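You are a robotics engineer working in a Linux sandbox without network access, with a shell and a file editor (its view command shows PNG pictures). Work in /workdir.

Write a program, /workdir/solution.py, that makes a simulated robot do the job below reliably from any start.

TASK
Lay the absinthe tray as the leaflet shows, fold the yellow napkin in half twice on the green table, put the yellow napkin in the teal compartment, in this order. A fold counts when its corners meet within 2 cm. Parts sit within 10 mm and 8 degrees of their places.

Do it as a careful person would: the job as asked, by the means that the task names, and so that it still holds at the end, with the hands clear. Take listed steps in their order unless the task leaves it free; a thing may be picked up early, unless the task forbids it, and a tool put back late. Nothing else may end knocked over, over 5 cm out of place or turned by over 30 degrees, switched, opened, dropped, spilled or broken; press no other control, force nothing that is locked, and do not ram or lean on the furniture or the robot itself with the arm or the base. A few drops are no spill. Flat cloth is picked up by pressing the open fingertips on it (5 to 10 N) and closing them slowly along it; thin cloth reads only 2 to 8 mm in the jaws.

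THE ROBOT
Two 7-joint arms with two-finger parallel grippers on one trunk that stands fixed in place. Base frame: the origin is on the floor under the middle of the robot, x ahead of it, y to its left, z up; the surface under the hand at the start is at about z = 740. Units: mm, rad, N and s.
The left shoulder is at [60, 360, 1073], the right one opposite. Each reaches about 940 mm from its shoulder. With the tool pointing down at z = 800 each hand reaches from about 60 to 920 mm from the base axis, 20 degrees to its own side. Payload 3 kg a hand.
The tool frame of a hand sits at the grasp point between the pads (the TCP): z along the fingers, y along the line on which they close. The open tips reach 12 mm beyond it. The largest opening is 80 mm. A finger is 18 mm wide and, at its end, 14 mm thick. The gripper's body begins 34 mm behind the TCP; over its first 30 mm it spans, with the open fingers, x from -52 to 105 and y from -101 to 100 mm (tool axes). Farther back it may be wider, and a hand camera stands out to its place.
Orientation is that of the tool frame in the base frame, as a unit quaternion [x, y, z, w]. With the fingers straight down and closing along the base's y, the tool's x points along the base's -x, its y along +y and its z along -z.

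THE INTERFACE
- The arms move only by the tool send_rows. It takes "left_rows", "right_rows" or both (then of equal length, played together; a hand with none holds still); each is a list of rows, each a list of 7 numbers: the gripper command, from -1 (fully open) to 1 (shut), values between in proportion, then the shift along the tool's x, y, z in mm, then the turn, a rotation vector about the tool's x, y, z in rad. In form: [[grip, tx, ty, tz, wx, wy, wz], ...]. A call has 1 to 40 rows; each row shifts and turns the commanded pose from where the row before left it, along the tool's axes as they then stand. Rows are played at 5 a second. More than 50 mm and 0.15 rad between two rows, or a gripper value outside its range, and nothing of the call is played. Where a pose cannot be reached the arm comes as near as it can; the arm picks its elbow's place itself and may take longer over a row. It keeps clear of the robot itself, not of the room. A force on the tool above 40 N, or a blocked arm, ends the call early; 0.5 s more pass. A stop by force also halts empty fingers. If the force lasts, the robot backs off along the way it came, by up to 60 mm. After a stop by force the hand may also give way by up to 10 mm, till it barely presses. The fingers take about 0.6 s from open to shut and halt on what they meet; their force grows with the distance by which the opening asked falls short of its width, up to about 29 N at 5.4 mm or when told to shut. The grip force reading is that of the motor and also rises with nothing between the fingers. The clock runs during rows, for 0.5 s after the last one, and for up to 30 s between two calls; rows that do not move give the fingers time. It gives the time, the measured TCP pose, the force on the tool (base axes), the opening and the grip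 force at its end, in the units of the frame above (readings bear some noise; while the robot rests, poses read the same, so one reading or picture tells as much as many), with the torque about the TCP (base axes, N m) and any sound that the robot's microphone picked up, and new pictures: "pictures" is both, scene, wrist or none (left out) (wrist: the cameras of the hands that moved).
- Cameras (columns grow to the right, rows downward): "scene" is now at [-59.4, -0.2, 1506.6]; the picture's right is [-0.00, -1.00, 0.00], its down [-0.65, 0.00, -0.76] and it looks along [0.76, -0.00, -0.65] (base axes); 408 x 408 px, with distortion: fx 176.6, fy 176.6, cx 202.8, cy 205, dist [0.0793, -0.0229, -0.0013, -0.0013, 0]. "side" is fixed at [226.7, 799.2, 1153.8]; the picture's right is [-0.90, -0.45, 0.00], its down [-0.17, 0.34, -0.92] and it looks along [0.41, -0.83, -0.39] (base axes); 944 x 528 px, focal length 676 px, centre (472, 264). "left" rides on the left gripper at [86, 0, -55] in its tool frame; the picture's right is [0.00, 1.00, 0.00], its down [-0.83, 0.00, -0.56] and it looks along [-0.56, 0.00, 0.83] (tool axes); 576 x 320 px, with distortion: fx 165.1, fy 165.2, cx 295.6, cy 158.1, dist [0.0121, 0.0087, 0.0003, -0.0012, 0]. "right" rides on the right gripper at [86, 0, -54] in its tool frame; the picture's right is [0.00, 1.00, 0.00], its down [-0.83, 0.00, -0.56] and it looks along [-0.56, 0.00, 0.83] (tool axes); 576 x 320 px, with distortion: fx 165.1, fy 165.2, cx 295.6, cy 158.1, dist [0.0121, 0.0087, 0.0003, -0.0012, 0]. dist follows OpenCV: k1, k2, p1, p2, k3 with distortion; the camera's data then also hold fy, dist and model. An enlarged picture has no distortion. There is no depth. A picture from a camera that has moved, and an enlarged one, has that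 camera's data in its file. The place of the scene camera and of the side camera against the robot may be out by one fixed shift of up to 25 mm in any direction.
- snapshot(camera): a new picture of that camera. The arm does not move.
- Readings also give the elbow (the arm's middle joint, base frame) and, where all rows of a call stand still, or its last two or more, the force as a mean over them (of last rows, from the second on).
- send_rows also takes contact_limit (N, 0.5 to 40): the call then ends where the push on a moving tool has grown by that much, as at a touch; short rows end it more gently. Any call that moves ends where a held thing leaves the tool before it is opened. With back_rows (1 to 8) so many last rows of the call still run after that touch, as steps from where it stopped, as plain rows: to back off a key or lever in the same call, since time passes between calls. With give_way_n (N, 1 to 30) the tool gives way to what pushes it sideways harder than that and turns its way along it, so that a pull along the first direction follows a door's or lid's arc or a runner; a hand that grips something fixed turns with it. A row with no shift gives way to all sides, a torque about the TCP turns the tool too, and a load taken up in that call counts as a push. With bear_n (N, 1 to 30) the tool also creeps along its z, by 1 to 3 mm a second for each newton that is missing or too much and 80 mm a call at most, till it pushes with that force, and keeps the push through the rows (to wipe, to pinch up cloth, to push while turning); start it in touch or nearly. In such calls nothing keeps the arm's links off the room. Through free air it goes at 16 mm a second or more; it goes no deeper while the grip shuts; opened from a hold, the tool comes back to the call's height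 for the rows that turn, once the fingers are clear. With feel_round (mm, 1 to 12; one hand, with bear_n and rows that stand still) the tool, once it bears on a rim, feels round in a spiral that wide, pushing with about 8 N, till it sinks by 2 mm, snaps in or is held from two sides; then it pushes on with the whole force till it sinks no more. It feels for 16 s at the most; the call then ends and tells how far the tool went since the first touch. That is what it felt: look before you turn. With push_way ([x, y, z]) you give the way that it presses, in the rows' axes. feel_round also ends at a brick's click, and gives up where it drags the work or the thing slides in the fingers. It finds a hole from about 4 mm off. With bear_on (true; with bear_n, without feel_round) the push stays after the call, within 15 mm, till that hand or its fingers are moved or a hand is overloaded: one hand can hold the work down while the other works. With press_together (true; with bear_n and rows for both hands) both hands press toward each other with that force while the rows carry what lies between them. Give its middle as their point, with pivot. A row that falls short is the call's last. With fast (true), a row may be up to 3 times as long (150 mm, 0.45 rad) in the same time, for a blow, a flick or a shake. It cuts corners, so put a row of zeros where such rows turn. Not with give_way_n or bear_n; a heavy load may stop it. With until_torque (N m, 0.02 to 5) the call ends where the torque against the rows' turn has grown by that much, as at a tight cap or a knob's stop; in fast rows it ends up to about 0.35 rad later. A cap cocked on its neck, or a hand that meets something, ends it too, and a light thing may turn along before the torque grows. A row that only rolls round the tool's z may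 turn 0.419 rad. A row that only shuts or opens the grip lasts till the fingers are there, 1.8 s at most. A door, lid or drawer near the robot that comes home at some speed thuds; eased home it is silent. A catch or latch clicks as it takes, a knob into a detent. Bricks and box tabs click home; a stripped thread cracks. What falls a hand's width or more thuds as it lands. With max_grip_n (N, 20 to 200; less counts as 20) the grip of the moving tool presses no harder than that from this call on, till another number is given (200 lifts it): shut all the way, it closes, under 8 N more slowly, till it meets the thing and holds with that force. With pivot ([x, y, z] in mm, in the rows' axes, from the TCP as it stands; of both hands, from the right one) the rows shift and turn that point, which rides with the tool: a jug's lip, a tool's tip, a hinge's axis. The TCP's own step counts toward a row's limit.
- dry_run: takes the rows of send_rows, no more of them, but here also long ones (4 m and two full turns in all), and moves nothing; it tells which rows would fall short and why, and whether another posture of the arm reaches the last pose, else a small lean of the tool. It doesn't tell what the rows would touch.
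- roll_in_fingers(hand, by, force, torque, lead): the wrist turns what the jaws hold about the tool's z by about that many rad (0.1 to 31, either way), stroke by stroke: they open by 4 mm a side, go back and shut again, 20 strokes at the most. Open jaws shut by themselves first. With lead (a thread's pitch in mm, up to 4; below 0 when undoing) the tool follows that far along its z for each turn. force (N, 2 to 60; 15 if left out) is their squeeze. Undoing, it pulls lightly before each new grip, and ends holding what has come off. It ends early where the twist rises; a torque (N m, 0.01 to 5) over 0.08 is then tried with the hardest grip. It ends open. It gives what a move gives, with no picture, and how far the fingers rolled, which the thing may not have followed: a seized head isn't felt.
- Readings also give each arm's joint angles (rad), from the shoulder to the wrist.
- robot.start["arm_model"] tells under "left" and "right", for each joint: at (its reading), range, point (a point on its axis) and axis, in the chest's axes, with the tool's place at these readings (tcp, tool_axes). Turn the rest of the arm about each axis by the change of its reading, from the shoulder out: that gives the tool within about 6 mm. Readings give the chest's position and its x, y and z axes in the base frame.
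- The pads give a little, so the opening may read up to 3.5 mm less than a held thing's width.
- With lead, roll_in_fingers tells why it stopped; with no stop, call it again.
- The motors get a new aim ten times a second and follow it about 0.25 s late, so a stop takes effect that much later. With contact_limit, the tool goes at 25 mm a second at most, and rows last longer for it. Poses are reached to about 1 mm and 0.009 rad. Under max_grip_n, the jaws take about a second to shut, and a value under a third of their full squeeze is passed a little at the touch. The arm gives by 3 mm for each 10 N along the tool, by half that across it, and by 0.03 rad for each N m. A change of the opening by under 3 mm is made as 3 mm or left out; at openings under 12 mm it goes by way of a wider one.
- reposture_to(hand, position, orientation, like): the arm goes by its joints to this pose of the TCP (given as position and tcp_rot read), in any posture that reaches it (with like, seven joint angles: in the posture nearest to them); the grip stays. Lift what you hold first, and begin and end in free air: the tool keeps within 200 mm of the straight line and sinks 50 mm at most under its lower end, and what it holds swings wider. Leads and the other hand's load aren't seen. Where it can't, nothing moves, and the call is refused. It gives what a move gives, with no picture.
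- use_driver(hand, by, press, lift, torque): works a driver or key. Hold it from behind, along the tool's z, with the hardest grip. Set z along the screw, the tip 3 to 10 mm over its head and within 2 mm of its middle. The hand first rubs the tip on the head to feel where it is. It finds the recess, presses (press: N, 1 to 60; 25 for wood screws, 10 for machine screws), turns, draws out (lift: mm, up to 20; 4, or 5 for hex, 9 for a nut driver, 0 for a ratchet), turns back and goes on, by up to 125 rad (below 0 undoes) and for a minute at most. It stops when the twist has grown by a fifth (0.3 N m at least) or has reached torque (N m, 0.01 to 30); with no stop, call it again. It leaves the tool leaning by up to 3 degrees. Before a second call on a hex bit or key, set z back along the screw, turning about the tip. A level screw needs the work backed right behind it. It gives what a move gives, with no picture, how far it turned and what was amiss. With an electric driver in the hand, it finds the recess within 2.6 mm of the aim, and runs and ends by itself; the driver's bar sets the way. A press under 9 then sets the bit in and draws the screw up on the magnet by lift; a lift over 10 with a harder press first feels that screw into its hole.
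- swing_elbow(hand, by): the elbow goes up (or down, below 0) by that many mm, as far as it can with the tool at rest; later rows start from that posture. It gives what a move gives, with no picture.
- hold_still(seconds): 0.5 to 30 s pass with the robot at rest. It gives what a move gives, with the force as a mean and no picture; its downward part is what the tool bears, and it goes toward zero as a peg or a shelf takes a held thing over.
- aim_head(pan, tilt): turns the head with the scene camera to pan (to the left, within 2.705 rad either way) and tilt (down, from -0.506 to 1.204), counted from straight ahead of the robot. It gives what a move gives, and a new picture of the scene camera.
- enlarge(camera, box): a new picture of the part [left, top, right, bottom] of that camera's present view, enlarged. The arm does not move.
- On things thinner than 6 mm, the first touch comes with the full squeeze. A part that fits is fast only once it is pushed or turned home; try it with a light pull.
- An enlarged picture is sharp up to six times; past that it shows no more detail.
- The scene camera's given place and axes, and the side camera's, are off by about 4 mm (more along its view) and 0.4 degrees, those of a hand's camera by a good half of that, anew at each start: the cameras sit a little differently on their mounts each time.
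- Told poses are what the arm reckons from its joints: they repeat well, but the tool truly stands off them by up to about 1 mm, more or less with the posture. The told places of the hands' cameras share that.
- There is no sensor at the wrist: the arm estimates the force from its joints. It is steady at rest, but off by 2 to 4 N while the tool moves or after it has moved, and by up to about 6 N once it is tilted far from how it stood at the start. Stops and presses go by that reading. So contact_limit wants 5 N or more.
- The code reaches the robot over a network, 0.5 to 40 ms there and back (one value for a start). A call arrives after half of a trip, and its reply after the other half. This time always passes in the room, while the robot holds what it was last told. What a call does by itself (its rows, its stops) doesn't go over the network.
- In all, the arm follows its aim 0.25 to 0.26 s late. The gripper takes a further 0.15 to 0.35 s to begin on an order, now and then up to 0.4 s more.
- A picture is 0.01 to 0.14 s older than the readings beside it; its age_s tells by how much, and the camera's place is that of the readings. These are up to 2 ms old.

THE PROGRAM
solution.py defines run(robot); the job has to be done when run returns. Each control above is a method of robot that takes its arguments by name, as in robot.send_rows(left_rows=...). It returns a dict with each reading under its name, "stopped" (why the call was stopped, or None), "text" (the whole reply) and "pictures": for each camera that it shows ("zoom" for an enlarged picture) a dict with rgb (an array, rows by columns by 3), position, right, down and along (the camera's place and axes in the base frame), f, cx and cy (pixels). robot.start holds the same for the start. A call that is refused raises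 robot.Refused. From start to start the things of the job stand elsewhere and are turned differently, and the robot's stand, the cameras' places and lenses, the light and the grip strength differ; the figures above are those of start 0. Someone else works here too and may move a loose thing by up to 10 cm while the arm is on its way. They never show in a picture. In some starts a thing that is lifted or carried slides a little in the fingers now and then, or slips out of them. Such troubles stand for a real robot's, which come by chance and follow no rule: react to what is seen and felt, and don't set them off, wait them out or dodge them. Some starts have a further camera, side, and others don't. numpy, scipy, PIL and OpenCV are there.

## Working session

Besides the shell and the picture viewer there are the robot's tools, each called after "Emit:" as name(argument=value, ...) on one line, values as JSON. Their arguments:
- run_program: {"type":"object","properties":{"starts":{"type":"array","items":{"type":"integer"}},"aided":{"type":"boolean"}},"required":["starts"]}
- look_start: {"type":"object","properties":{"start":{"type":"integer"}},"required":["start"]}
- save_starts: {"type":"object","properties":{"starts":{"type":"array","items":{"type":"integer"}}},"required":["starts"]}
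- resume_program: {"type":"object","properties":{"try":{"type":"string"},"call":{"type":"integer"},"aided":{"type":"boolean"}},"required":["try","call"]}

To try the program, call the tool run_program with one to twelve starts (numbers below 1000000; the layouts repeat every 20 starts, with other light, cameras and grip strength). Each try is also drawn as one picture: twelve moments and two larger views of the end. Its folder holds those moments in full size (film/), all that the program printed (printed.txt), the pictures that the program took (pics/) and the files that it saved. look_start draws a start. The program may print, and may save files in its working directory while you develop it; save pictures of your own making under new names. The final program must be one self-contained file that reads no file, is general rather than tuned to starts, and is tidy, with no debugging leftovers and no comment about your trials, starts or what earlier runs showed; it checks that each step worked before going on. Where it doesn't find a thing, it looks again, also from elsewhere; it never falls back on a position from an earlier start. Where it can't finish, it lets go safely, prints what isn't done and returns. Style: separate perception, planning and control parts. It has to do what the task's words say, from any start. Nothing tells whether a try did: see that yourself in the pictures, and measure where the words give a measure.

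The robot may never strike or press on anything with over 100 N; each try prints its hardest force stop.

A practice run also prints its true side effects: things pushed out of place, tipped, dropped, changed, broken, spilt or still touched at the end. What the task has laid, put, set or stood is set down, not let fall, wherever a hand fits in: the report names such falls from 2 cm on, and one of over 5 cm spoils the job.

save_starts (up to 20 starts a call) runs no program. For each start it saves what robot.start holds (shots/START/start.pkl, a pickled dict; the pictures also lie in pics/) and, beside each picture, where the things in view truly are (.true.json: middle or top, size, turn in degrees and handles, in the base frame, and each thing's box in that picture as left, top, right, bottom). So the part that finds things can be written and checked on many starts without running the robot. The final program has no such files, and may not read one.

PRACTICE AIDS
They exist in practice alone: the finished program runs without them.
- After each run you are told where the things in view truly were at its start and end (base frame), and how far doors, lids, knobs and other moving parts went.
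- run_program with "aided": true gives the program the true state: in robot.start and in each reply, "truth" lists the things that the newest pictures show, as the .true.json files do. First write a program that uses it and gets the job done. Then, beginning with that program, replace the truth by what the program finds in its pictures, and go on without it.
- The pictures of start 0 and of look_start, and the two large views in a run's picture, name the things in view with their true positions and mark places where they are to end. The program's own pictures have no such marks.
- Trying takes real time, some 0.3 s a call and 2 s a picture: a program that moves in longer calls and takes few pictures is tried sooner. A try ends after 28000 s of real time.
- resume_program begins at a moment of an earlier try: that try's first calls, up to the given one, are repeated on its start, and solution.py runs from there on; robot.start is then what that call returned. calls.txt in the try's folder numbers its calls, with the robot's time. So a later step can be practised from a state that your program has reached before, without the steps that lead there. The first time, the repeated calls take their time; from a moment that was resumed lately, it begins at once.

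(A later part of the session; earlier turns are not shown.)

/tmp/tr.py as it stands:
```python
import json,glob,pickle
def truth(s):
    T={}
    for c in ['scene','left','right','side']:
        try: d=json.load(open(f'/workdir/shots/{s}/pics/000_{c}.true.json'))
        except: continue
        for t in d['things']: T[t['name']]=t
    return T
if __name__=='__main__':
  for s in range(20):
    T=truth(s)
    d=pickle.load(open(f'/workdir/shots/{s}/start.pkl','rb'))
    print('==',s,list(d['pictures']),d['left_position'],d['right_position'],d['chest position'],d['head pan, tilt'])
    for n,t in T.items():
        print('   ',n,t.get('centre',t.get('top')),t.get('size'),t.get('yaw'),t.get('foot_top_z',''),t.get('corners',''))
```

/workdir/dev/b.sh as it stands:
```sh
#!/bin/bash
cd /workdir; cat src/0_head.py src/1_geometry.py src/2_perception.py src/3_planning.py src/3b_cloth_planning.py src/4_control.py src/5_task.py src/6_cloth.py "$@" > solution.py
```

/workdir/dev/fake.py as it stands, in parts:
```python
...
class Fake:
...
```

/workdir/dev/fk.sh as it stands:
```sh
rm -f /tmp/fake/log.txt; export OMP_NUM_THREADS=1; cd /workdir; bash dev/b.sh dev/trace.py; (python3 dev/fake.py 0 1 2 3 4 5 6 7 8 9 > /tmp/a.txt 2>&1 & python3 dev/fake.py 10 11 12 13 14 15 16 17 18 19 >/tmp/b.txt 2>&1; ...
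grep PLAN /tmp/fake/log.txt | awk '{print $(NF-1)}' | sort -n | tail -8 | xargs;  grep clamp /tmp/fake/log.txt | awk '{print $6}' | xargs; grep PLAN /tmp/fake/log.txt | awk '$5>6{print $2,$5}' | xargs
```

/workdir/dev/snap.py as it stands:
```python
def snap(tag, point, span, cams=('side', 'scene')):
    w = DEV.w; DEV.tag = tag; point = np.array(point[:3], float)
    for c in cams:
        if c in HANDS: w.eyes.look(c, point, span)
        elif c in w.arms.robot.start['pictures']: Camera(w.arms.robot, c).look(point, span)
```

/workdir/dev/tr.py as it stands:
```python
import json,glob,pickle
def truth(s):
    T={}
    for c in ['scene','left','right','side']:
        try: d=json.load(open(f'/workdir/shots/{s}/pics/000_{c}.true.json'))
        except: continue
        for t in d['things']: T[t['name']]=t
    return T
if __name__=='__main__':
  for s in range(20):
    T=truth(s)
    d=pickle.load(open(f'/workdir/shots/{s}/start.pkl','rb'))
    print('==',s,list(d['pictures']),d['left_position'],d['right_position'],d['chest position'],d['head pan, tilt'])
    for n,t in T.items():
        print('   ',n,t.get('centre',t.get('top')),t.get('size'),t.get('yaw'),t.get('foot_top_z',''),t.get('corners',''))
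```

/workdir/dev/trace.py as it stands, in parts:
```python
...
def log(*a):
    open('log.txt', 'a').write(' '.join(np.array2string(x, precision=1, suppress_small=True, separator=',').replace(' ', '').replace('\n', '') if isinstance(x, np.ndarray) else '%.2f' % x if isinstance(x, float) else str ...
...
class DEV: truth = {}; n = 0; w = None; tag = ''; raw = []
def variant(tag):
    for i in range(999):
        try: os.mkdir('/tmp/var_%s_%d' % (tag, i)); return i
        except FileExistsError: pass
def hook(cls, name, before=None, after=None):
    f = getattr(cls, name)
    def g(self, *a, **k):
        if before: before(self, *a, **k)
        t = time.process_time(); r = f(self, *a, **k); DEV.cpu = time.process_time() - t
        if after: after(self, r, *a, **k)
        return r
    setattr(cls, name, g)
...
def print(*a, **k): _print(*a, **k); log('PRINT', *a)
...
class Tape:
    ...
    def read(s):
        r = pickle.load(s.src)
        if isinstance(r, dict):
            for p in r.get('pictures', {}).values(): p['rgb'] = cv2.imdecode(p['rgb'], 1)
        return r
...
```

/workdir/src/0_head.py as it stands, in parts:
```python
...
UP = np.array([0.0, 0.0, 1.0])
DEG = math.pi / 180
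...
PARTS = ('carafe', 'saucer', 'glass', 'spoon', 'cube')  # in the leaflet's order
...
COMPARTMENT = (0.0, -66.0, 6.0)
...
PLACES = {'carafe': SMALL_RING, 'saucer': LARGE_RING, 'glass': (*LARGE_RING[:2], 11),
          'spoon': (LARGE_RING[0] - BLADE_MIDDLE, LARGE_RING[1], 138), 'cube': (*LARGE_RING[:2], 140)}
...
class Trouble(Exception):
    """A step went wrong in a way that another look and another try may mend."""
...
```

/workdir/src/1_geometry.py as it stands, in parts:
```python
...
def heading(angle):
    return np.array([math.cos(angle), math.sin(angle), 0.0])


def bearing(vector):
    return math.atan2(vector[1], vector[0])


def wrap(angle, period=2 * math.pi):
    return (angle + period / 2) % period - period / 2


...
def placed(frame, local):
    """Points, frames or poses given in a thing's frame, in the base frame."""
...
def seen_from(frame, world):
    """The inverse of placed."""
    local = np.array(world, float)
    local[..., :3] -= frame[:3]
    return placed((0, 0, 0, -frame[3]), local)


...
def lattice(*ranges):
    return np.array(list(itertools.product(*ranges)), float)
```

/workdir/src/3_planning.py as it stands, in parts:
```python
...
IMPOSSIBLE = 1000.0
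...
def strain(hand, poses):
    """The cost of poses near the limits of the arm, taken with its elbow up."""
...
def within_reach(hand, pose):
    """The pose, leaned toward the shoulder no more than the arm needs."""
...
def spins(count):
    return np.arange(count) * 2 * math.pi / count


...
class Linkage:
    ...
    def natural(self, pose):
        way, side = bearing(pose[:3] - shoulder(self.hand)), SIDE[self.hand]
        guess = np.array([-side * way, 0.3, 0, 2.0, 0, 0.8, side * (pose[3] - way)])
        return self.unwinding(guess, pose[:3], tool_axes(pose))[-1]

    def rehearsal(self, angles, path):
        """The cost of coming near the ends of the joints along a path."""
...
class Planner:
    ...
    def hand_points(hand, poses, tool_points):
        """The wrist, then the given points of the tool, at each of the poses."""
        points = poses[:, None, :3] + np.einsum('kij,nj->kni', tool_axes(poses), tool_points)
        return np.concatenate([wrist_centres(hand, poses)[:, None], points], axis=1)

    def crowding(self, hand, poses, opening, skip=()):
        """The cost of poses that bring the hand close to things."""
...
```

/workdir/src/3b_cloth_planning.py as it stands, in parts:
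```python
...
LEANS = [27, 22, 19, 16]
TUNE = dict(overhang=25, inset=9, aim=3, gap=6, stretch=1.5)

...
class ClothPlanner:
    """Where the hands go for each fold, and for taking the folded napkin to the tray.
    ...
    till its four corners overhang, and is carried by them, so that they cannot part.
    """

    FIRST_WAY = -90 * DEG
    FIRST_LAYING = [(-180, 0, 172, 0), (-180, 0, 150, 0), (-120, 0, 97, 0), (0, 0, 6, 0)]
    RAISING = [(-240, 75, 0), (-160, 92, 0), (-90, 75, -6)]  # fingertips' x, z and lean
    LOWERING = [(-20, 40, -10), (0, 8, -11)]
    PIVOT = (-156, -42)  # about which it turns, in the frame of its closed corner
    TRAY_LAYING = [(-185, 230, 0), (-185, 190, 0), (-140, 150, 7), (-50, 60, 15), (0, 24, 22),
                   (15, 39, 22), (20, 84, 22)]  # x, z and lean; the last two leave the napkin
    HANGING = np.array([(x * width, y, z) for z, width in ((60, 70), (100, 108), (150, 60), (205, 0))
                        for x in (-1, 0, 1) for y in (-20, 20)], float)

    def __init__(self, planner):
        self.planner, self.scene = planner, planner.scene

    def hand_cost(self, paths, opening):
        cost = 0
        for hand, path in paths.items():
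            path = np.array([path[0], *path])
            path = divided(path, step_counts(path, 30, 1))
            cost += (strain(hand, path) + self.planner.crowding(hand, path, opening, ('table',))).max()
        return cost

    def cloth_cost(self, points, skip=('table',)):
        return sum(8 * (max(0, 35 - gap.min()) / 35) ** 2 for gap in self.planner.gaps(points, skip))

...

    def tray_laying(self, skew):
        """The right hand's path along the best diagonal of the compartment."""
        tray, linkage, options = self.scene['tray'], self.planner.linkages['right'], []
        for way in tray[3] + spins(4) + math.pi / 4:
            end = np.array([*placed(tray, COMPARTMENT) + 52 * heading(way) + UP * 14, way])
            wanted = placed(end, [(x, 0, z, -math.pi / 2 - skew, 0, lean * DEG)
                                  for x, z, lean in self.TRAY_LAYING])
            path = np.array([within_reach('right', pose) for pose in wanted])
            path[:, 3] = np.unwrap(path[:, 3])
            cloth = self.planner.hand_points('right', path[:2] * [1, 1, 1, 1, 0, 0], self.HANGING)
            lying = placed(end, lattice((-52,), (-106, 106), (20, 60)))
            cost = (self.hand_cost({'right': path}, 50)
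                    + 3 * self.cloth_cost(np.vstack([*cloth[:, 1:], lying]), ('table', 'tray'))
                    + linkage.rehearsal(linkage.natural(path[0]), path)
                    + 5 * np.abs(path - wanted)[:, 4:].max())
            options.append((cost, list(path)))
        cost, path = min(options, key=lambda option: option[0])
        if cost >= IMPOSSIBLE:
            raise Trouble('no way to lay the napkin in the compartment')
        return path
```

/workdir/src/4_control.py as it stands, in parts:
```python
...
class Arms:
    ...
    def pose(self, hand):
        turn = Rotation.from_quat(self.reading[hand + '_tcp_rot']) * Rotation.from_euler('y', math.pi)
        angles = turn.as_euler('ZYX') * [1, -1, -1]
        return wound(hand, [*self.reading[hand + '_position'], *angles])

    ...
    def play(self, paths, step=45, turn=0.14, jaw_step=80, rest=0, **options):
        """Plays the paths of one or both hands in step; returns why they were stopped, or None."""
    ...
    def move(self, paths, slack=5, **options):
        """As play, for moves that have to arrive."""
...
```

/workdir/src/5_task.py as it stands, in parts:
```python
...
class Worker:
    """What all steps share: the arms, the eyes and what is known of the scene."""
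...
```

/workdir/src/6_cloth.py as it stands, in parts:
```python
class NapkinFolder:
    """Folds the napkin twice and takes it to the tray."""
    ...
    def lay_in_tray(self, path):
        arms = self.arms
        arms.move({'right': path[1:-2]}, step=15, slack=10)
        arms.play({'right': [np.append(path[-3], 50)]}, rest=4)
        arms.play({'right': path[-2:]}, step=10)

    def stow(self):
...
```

```bash
cd /workdir; cat > dev/tl.py <<'E'
import sys; sys.path[:0]=['/workdir','/workdir/dev']
from fake import *
for k in range(20):
    r=Fake(k); w=Worker(r); sc=w.scene; P=w.planner
    for n in PARTS: sc[n]=placed(sc['tray'],(*PLACES[n],0))
    C=ClothPlanner(P); tray=sc['tray']; L=P.linkages['right']; print(k,'tray',tray[:2].round(),'yaw %.0f'%(tray[3]/DEG))
    for i,face in ((0,-1),(1,1),(1,-1)):
        out=[]; way=tray[3]+spins(4)[i]+math.pi/4
        for share in (1,.7,.4,0):
            end=np.array([*placed(tray,COMPARTMENT)+52*heading(way)+UP*14,way])
            wanted=placed(end,[(x,0,z,-face*math.pi/2,0,face*lean*DEG*share) for x,z,lean in C.TRAY_LAYING[:5]+[(5,39,22),(5,84,22)]])
            path=np.array([within_reach('right',p) for p in wanted]); path[:,3]=np.unwrap(path[:,3])
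            cloth=P.hand_points('right',path[:2]*[1,1,1,1,0,0],C.HANGING); lying=placed(end,lattice((-52,),(-106,106),(20,60)))
            out.append('%4.0f/%4.0f/%3.0f/%2.0f/%2.0f'%(strain('right',path).max(),P.crowding('right',path,50,('table',)).max(),3*C.cloth_cost(np.vstack([*cloth[:,1:],lying]),('table','tray')),L.rehearsal(L.natural(path[0]),path),np.abs(path-wanted)[:,4:].max()/DEG))
        print('   ',i,'%2d %4.0f'%(face,wrap(way)/DEG),' | '.join(out))
E
python3 dev/tl.py
```

```text
0 tray [ 602. -323.] yaw -109
    0 -1  -64    0/   2/  0/ 0/ 0 |    0/   0/  0/ 0/ 0 |    0/   0/  0/ 0/ 0 |    0/   0/  0/ 0/ 0
    1  1   26    0/   5/  0/ 0/ 0 |    0/   2/  0/ 0/ 0 |    0/   0/  0/ 0/ 0 |    0/   0/  0/ 0/ 0
    1 -1   26    0/   8/  0/ 0/ 0 |    0/   3/  0/ 0/ 0 |    0/   0/  0/ 0/ 0 |    0/   0/  0/ 0/ 0
1 tray [ 505. -369.] yaw -168
    0 -1 -123    1/   2/  0/ 0/ 0 |    0/   0/  0/ 0/ 0 |    0/   0/  0/ 0/ 0 |    0/   0/  0/ 0/ 0
    1  1  -33 1017/   5/  0/44/ 0 | 1017/   2/  0/44/ 0 | 1017/   0/  0/44/ 0 | 1017/   0/  0/44/ 0
    1 -1  -33    0/   8/  0/ 0/ 0 |    0/   3/  0/ 0/ 0 |    0/   0/  0/ 0/ 0 |    0/   0/  0/ 0/ 0
2 tray [ 623. -251.] yaw 97
    0 -1  142 1016/   2/  0/44/ 0 | 1016/   0/  0/44/ 0 | 1016/   0/  0/44/ 0 | 1016/   0/  0/44/ 0
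    1  1 -128    0/1018/ 11/ 0/ 0 |    0/   6/ 11/ 0/ 0 |    0/   1/ 11/ 0/ 0 |    0/   0/ 11/ 0/ 0
    1 -1 -128    0/1018/ 11/ 0/ 0 |    0/   6/ 11/ 0/ 0 |    0/   1/ 11/ 0/ 0 |    0/   0/ 11/ 0/ 0
3 tray [ 638. -368.] yaw 100
    0 -1  145 1010/   2/  0/44/ 0 | 1010/   0/  0/44/ 0 | 1010/   0/  0/44/ 0 | 1010/   0/  0/44/ 0
    1  1 -125    0/1013/  0/ 0/ 0 |    0/   4/  0/ 0/ 0 |    0/   1/  0/ 0/ 0 |    0/   0/  0/ 0/ 0
    1 -1 -125    0/1013/  0/ 0/ 0 |    0/   4/  0/ 0/ 0 |    0/   1/  0/ 0/ 0 |    0/   0/  0/ 0/ 0
4 tray [ 656. -367.] yaw -104
    0 -1  -59    0/   2/  0/ 0/ 0 |    0/   0/  0/ 0/ 0 |    0/   0/  0/ 0/ 0 |    0/   0/  0/ 0/ 0
    1  1   31    0/   5/  0/ 0/ 0 |    0/   2/  0/ 0/ 0 |    0/   0/  0/ 0/ 0 |    0/   0/  0/ 0/ 0
    1 -1   31    0/   8/  0/ 0/ 0 |    0/   3/  0/ 0/ 0 |    0/   0/  0/ 0/ 0 |    0/   0/  0/ 0/ 0
5 tray [ 605. -377.] yaw -17
    0 -1   28    0/   2/  0/ 0/ 0 |    0/   0/  0/ 0/ 0 |    0/   0/  0/ 0/ 0 |    0/   0/  0/ 0/ 0
    1  1  118    0/   5/  0/ 0/ 0 |    0/   2/  0/ 0/ 0 |    0/   0/  0/ 0/ 0 |    0/   0/  0/ 0/ 0
    1 -1  118 1019/   8/  0/44/ 0 | 1019/   3/  0/44/ 0 | 1019/   0/  0/44/ 0 | 1019/   0/  0/44/ 0
6 tray [ 735. -216.] yaw 93
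    0 -1  138 1013/   2/ 56/44/14 | 1013/   0/ 56/44/14 | 1013/   0/ 56/44/14 | 1013/   0/ 56/44/14
    1  1 -132    1/3020/257/ 0/24 |    1/   6/257/ 0/24 |    2/   1/257/ 0/24 |    1/   0/257/ 0/24
    1 -1 -132    1/3020/257/ 0/24 |    1/   6/257/ 0/24 |    2/   1/257/ 0/24 |    1/   0/257/ 0/24
7 tray [ 583. -261.] yaw -38
    0 -1    7    0/   2/  0/ 0/ 0 |    0/   0/  0/ 0/ 0 |    0/   0/  0/ 0/ 0 |    0/   0/  0/ 0/ 0
    1  1   97    0/   5/  0/ 0/ 0 |    0/   2/  0/ 0/ 0 |    0/   0/  0/ 0/ 0 |    0/   0/  0/ 0/ 0
    1 -1   97    3/   8/  0/ 0/ 0 |    3/   3/  0/ 0/ 0 |    3/   0/  0/ 0/ 0 |    3/   0/  0/ 0/ 0
8 tray [ 672. -430.] yaw -85
    0 -1  -40    0/   2/  0/ 0/ 0 |    0/   0/  0/ 0/ 0 |    0/   0/  0/ 0/ 0 |    0/   0/  0/ 0/ 0
    1  1   50    0/   5/  0/ 0/ 0 |    0/   2/  0/ 0/ 0 |    0/   0/  0/ 0/ 0 |    0/   0/  0/ 0/ 0
    1 -1   50    0/   8/  0/ 0/ 0 |    0/   3/  0/ 0/ 0 |    0/   0/  0/ 0/ 0 |    0/   0/  0/ 0/ 0
9 tray [ 630. -337.] yaw 90
    0 -1  135 1015/   2/  2/44/ 0 | 1015/   0/  2/44/ 0 | 1015/   0/  2/44/ 0 | 1015/   0/  2/44/ 0
    1  1 -135    0/1017/  6/ 0/ 0 |    0/   5/  6/ 0/ 0 |    0/   1/  6/ 0/ 0 |    0/   0/  6/ 0/ 0
    1 -1 -135    0/1017/  6/ 0/ 0 |    0/   5/  6/ 0/ 0 |    0/   1/  6/ 0/ 0 |    0/   0/  6/ 0/ 0
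10 tray [ 535. -536.] yaw -81
    0 -1  -36    1/   2/  0/ 0/ 0 |    1/   0/  0/ 0/ 0 |    1/   0/  0/ 0/ 0 |    1/   0/  0/ 0/ 0
    1  1   54    0/   5/  0/ 0/ 0 |    0/   2/  0/ 0/ 0 |    0/   0/  0/ 0/ 0 |    0/   0/  0/ 0/ 0
    1 -1   54    1/   8/  0/ 0/ 0 |    1/   3/  0/ 0/ 0 |    1/   0/  0/ 0/ 0 |    1/   0/  0/ 0/ 0
11 tray [ 773. -477.] yaw -77
    0 -1  -32    0/   1/  0/ 0/ 4 |    0/   0/  0/ 0/ 0 |    0/   0/  0/ 0/ 0 |    0/   0/  0/ 0/ 0
    1  1   58    0/   5/  0/ 0/ 0 |    0/   2/  0/ 0/ 0 |    0/   0/  0/ 0/ 0 |    0/   0/  0/ 0/ 0
    1 -1   58    0/   8/  0/ 0/ 0 |    0/   3/  0/ 0/ 0 |    0/   0/  0/ 0/ 0 |    0/   0/  0/ 0/ 0
12 tray [ 486. -429.] yaw 130
    0 -1  175    5/   2/  0/ 1/ 0 |    2/   0/  0/ 0/ 0 |    1/   0/  0/ 0/ 0 |    1/   0/  0/ 0/ 0
    1  1  -95    1/   5/  0/44/ 0 |    1/   2/  0/44/ 0 |    1/   0/  0/44/ 0 |    1/   0/  0/ 0/ 0
    1 -1  -95    0/   8/  0/ 0/ 0 |    0/   3/  0/ 0/ 0 |    0/   0/  0/ 0/ 0 |    0/   0/  0/ 0/ 0
13 tray [ 673. -414.] yaw 65
    0 -1  110 1009/   2/  0/44/ 0 | 1009/   0/  0/44/ 0 | 1009/   0/  0/44/ 0 | 1009/   0/  0/44/ 0
    1  1 -160    1/2019/  0/ 0/ 7 |    1/   6/  0/ 0/ 7 |    1/   1/  0/ 0/ 7 |    1/   0/  0/ 0/ 7
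    1 -1 -160    1/2019/  0/ 0/ 7 |    1/   6/  0/ 0/ 7 |    1/   1/  0/ 0/ 7 |    1/   0/  0/ 0/ 7
14 tray [ 670. -493.] yaw 170
    0 -1 -145    0/   2/  0/ 0/ 0 |    0/   0/  0/ 0/ 0 |    0/   0/  0/ 0/ 0 |    0/   0/  0/ 0/ 0
    1  1  -55 1013/   5/  0/44/ 0 | 1013/   2/  0/44/ 0 | 1013/   0/  0/44/ 0 | 1013/   0/  0/44/ 0
    1 -1  -55    0/   8/  0/ 0/ 0 |    0/   3/  0/ 0/ 0 |    0/   0/  0/ 0/ 0 |    0/   0/  0/ 0/ 0
15 tray [ 714. -431.] yaw -134
    0 -1  -89    0/   2/  0/ 0/ 0 |    0/   0/  0/ 0/ 0 |    0/   0/  0/ 0/ 0 |    0/   0/  0/ 0/ 0
    1  1    1    0/   5/  0/ 0/ 0 |    0/   2/  0/ 0/ 0 |    0/   0/  0/ 0/ 0 |    0/   0/  0/ 0/ 0
    1 -1    1    0/   8/  0/ 0/ 0 |    0/   3/  0/ 0/ 0 |    0/   0/  0/ 0/ 0 |    0/   0/  0/ 0/ 0
16 tray [ 512. -321.] yaw -108
    0 -1  -63    0/   2/  0/ 0/ 0 |    0/   0/  0/ 0/ 0 |    0/   0/  0/ 0/ 0 |    0/   0/  0/ 0/ 0
    1  1   27 1007/   5/  0/44/ 0 | 1007/   2/  0/44/ 0 | 1007/   0/  0/44/ 0 | 1007/   0/  0/44/ 0
    1 -1   27 1007/   8/  0/44/ 0 | 1007/   3/  0/44/ 0 | 1007/   0/  0/44/ 0 | 1007/   0/  0/44/ 0
17 tray [ 659. -206.] yaw 76
    0 -1  121 1007/   2/  2/ 2/ 0 | 1007/   0/  2/ 2/ 0 | 1007/   0/  2/ 2/ 0 | 1007/   0/  2/ 2/ 0
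    1  1 -149    0/1016/121/ 0/ 8 |    0/   4/121/ 0/ 8 |    0/   0/121/ 0/ 8 |    0/   0/121/ 0/ 8
    1 -1 -149    1/1016/121/ 0/ 8 |    1/   4/121/ 0/ 8 |    1/   0/121/ 0/ 8 |    1/   0/121/ 0/ 8
18 tray [ 584. -408.] yaw -163
    0 -1 -118    0/   2/  0/ 0/ 0 |    0/   0/  0/ 0/ 0 |    0/   0/  0/ 0/ 0 |    0/   0/  0/ 0/ 0
    1  1  -28 1010/   5/  0/44/ 0 | 1010/   2/  0/44/ 0 | 1010/   0/  0/44/ 0 | 1010/   0/  0/44/ 0
    1 -1  -28    0/   8/  0/ 0/ 0 |    0/   3/  0/ 0/ 0 |    0/   0/  0/ 0/ 0 |    0/   0/  0/ 0/ 0
19 tray [ 637. -381.] yaw -22
    0 -1   23    0/   2/  0/ 0/ 0 |    0/   0/  0/ 0/ 0 |    0/   0/  0/ 0/ 0 |    0/   0/  0/ 0/ 0
    1  1  113    0/   5/  0/ 0/ 0 |    0/   2/  0/ 0/ 0 |    0/   0/  0/ 0/ 0 |    0/   0/  0/ 0/ 0
    1 -1  113 1011/   8/  0/44/ 0 | 1011/   3/  0/44/ 0 | 1011/   0/  0/44/ 0 | 1011/   0/  0/44/ 0
```

```bash
cd /workdir; python3 - <<'E'
p='src/3b_cloth_planning.py'; s=open(p).read()
a=s.index("    def tray_laying(self, skew):")
s=s[:a]+'''    def tray_laying(self, skew):
        """The right hand's path along the best diagonal of the compartment, either face up."""
        tray, linkage = self.scene['tray'], self.planner.linkages['right']
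        bound, best = IMPOSSIBLE, None
        for lean, face, way in itertools.product(TUNE['leans'], (1, -1), tray[3] + spins(4) + 45 * DEG):
            end = np.array([*placed(tray, COMPARTMENT) + 52 * heading(way) + UP * 14, way])
            wanted = placed(end, [(x, 0, z, -face * (math.pi / 2 + skew), 0, face * share * lean * DEG)
                                  for x, z, share in self.TRAY_LAYING])
            path = np.array([within_reach('right', pose) for pose in wanted])
            path[:, 3] = np.unwrap(path[:, 3])
            cloth = self.planner.hand_points('right', path[:2] * [1, 1, 1, 1, 0, 0], self.HANGING)
            lying = placed(end, lattice((-52,), (-106, 106), (20, 60)))
            cost = (self.hand_cost({'right': path}, 60) + 5 * np.abs(path - wanted)[:, 4:].max()
                    + 3 * self.cloth_cost(np.vstack([*cloth[:, 1:], lying]), ('table', 'tray'))
                    - lean / 2 - face / 2)
            if cost < bound:
                cost += linkage.rehearsal(linkage.natural(path[0]), path)
                if cost < bound:
                    bound, best = cost, list(path)
        if best is None:
            raise Trouble('no way to lay the napkin in the compartment')
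        return best
'''
s=s.replace("""    TRAY_LAYING = [(-185, 230, 0), (-185, 190, 0), (-140, 150, 7), (-50, 60, 15), (0, 24, 22),
                   (15, 39, 22), (20, 84, 22)]  # x, z and lean; the last two leave the napkin
""","""    TRAY_LAYING = [(-185, 230, 0), (-185, 190, 0), (-140, 150, 0.3), (-50, 65, 0.7), (0, 24, 1),
                   (5, 84, 1)]  # x, z and share of the lean; the last one leaves the napkin
""")
s=s.replace("stretch=1.5)","stretch=1.5, leans=(16, 9, 0))")
open(p,'w').write(s)
p='src/6_cloth.py'; s=open(p).read()
s=s.replace("""        arms.move({'right': path[1:-2]}, step=15, slack=10)
        arms.play({'right': [np.append(path[-3], 50)]}, rest=4)
        arms.play({'right': path[-2:]}, step=10)
""","""        arms.move({'right': path[1:-1]}, step=15, slack=10)
        arms.play({'right': [np.append(path[-2], 60)]}, rest=4)
        arms.play({'right': path[-1:]}, step=10)
""")
open(p,'w').write(s)
E
cat > dev/z8.py <<'E'

def tell(tag, path):
    p = path[-2]; snap(tag, [*p[:2], 765], 150, ('side',) if 'side' in DEV.w.arms.robot.start['pictures'] else ('scene',))
    if 'napkin' not in DEV.truth: return
    way = bearing(p - path[0]); C = DEV.truth['napkin']
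    log('NAP rel', tag, 'S %.1f' % max(np.linalg.norm(a - b) for a in C for b in C), seen_from([*p[:2], 746, way], C)[[0, 3, 2, 1]].round().astype(int))
def lay(self, path):
    arms = self.arms
    log('NAP rel way', round(wrap(bearing(path[-2] - path[0]) - self.scene['tray'][3]) / DEG), 'yaw', round(wrap(path[-2][3] - bearing(path[-2] - path[0])) / DEG), 'lean', path[-2][4:] / DEG)
    arms.move({'right': path[1:-1]}, step=15, slack=10); tell('a', path)
    arms.play({'right': [np.append(path[-2], 60)]}, rest=4)
    arms.play({'right': path[-1:]}, step=10); tell('c', path)
def _tips(s, r, p):
    if 'napkin' in DEV.truth: log('NAP push hand', DEV.w.arms.pose('left')[:2], 'true tip', DEV.truth['napkin'][:, 0].min(), 'seen', r[0, :2], 'expected', p[:2])
def setup():
    DEV.v = variant('z8') % 3; log('VARIANT', DEV.v); NapkinFolder.lay_in_tray = lay
    TUNE['leans'] = [(0,), (16, 9, 0), (0,)][DEV.v]
    if DEV.v == 2: ClothPlanner.TRAY_LAYING[3:5] = [(-50, 75, 0.7), (-3, 38, 1)]
    hook(Eyes, 'loose_tips', after=_tips)
E
bash dev/fk.sh | grep -vE 'SHORT' | cut -c1-150; bash dev/b.sh dev/trace.py dev/snap.py dev/z8.py
```

```text
0 calls 149 rows 1725 rep 20 dev 7 fold1:0.35(r4) fold2:0.38(r4) stow:0.38(r4) j1/3/5 max [1.16 0.72 2.05] 6s
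1 calls 163 rows 1835 rep 22 dev 5 fold2:0.31(r4) stow:0.34(r4) j1/3/5 max [1.39 0.79 1.98] 9s
2 calls 123 rows 1560 rep 18 dev 7 saucer:0.37(r6) glass:0.38(l7) spoon:0.39(l7) j1/3/5 max [1.76 1.46 1.97] 6s
3 calls 137 rows 1706 rep 26 dev 6 carafe:0.37(r4) saucer:0.29(r6) spoon:0.28(l7) fold1:0.35(r4) fold2:0.38(r4) stow:0.38(r4) j1/3/5 max [2.02 1.44 2.
4 calls 163 rows 1876 rep 14 dev 6 cube:0.37(r2) j1/3/5 max [1.33 0.68 2.06] 10s
5 calls 136 rows 1636 rep 17 dev 6  j1/3/5 max [1.4  0.84 1.98] 5s
Looking again: the left hand fell short
   big reposture fold2 left [ 1.45  0.76 -1.22  2.09 -2.22 -0.58  1.39] [ 380.  540. 1050.]
6 calls 160 rows 1999 rep 24 dev 291 fold2:0.00(l6) j1/3/5 max [1.6  1.33 2.22] 13s
7 calls 131 rows 1592 rep 17 dev 8 carafe:0.38(r4) fold1:0.38(r4) fold2:0.38(l4) stow:0.40(r4) j1/3/5 max [1.24 0.92 2.33] 5s
Looking again: the left hand fell short
   big reposture fold2 left [ 1.44  0.78 -1.2   2.09 -2.22 -0.58  1.47] [ 380.  540. 1050.]
8 calls 184 rows 2184 rep 20 dev 293 fold2:0.00(l6) j1/3/5 max [1.44 1.2  2.22] 10s
9 calls 145 rows 1727 rep 12 dev 5 fold1:0.36(r4) fold2:0.38(r4) stow:0.39(r4) j1/3/5 max [1.17 0.89 1.98] 10s
10 calls 136 rows 1652 rep 30 dev 10 fold1:0.33(r4) fold2:0.00(r3) stow:0.33(r4) j1/3/5 max [2.25 2.86 1.85] 6s
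11 calls 164 rows 1950 rep 14 dev 6 cube:0.36(r2) fold2:0.36(l6) j1/3/5 max [1.27 0.82 2.13] 10s
12 calls 122 rows 1534 rep 31 dev 6 carafe:0.33(r4) spoon:0.36(r2) cube:0.39(r4) fold1:0.35(r4) fold2:0.35(r4) j1/3/5 max [1.27 1.31 1.97] 7s
13 calls 152 rows 1800 rep 26 dev 5 carafe:0.36(r4) saucer:0.23(r6) spoon:0.38(l7) fold1:0.36(r4) fold2:0.39(r4) stow:0.38(r4) j1/3/5 max [1.88 1.43 1
14 calls 136 rows 1681 rep 22 dev 5 carafe:0.34(r6) saucer:0.39(r7) j1/3/5 max [1.56 1.16 1.97] 7s
Looking again: the left hand fell short
   big reposture fold2 left [ 1.45  0.79 -1.21  2.09 -2.21 -0.58  1.47] [ 380.  540. 1050.]
15 calls 170 rows 2051 rep 18 dev 292 cube:0.36(r2) fold2:0.00(l6) j1/3/5 max [1.45 1.21 2.21] 10s
16 calls 121 rows 1435 rep 20 dev 7 fold1:0.35(r4) fold2:0.35(r4) j1/3/5 max [1.35 1.08 1.97] 5s
17 calls 143 rows 1684 rep 21 dev 7  j1/3/5 max [1.35 0.85 2.33] 8s
18 calls 149 rows 1742 rep 23 dev 7 spoon:0.39(r4) fold2:0.31(r4) stow:0.34(r4) j1/3/5 max [1.32 0.83 1.99] 10s
19 calls 143 rows 1700 rep 16 dev 5  j1/3/5 max [1.37 0.79 1.97] 6s
2.8 2.9 3.0 3.4 4.1 4.2 4.4 5.0
lean 27 lean 27 lean lean 27 27 lean 27 lean 27 lean lean 27 27 lean 27 lean 27 lean 27 lean lean 27 lean 27 lean lean 27 lean 27 lean 27 lean 27 lean
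saucer 6.1 cube 17.7 spoon 9.4 spoon 6.1 carafe 9.7 cube 12.1 cube 10.0 cube 7.8 cube 7.9 saucer 6.1
```

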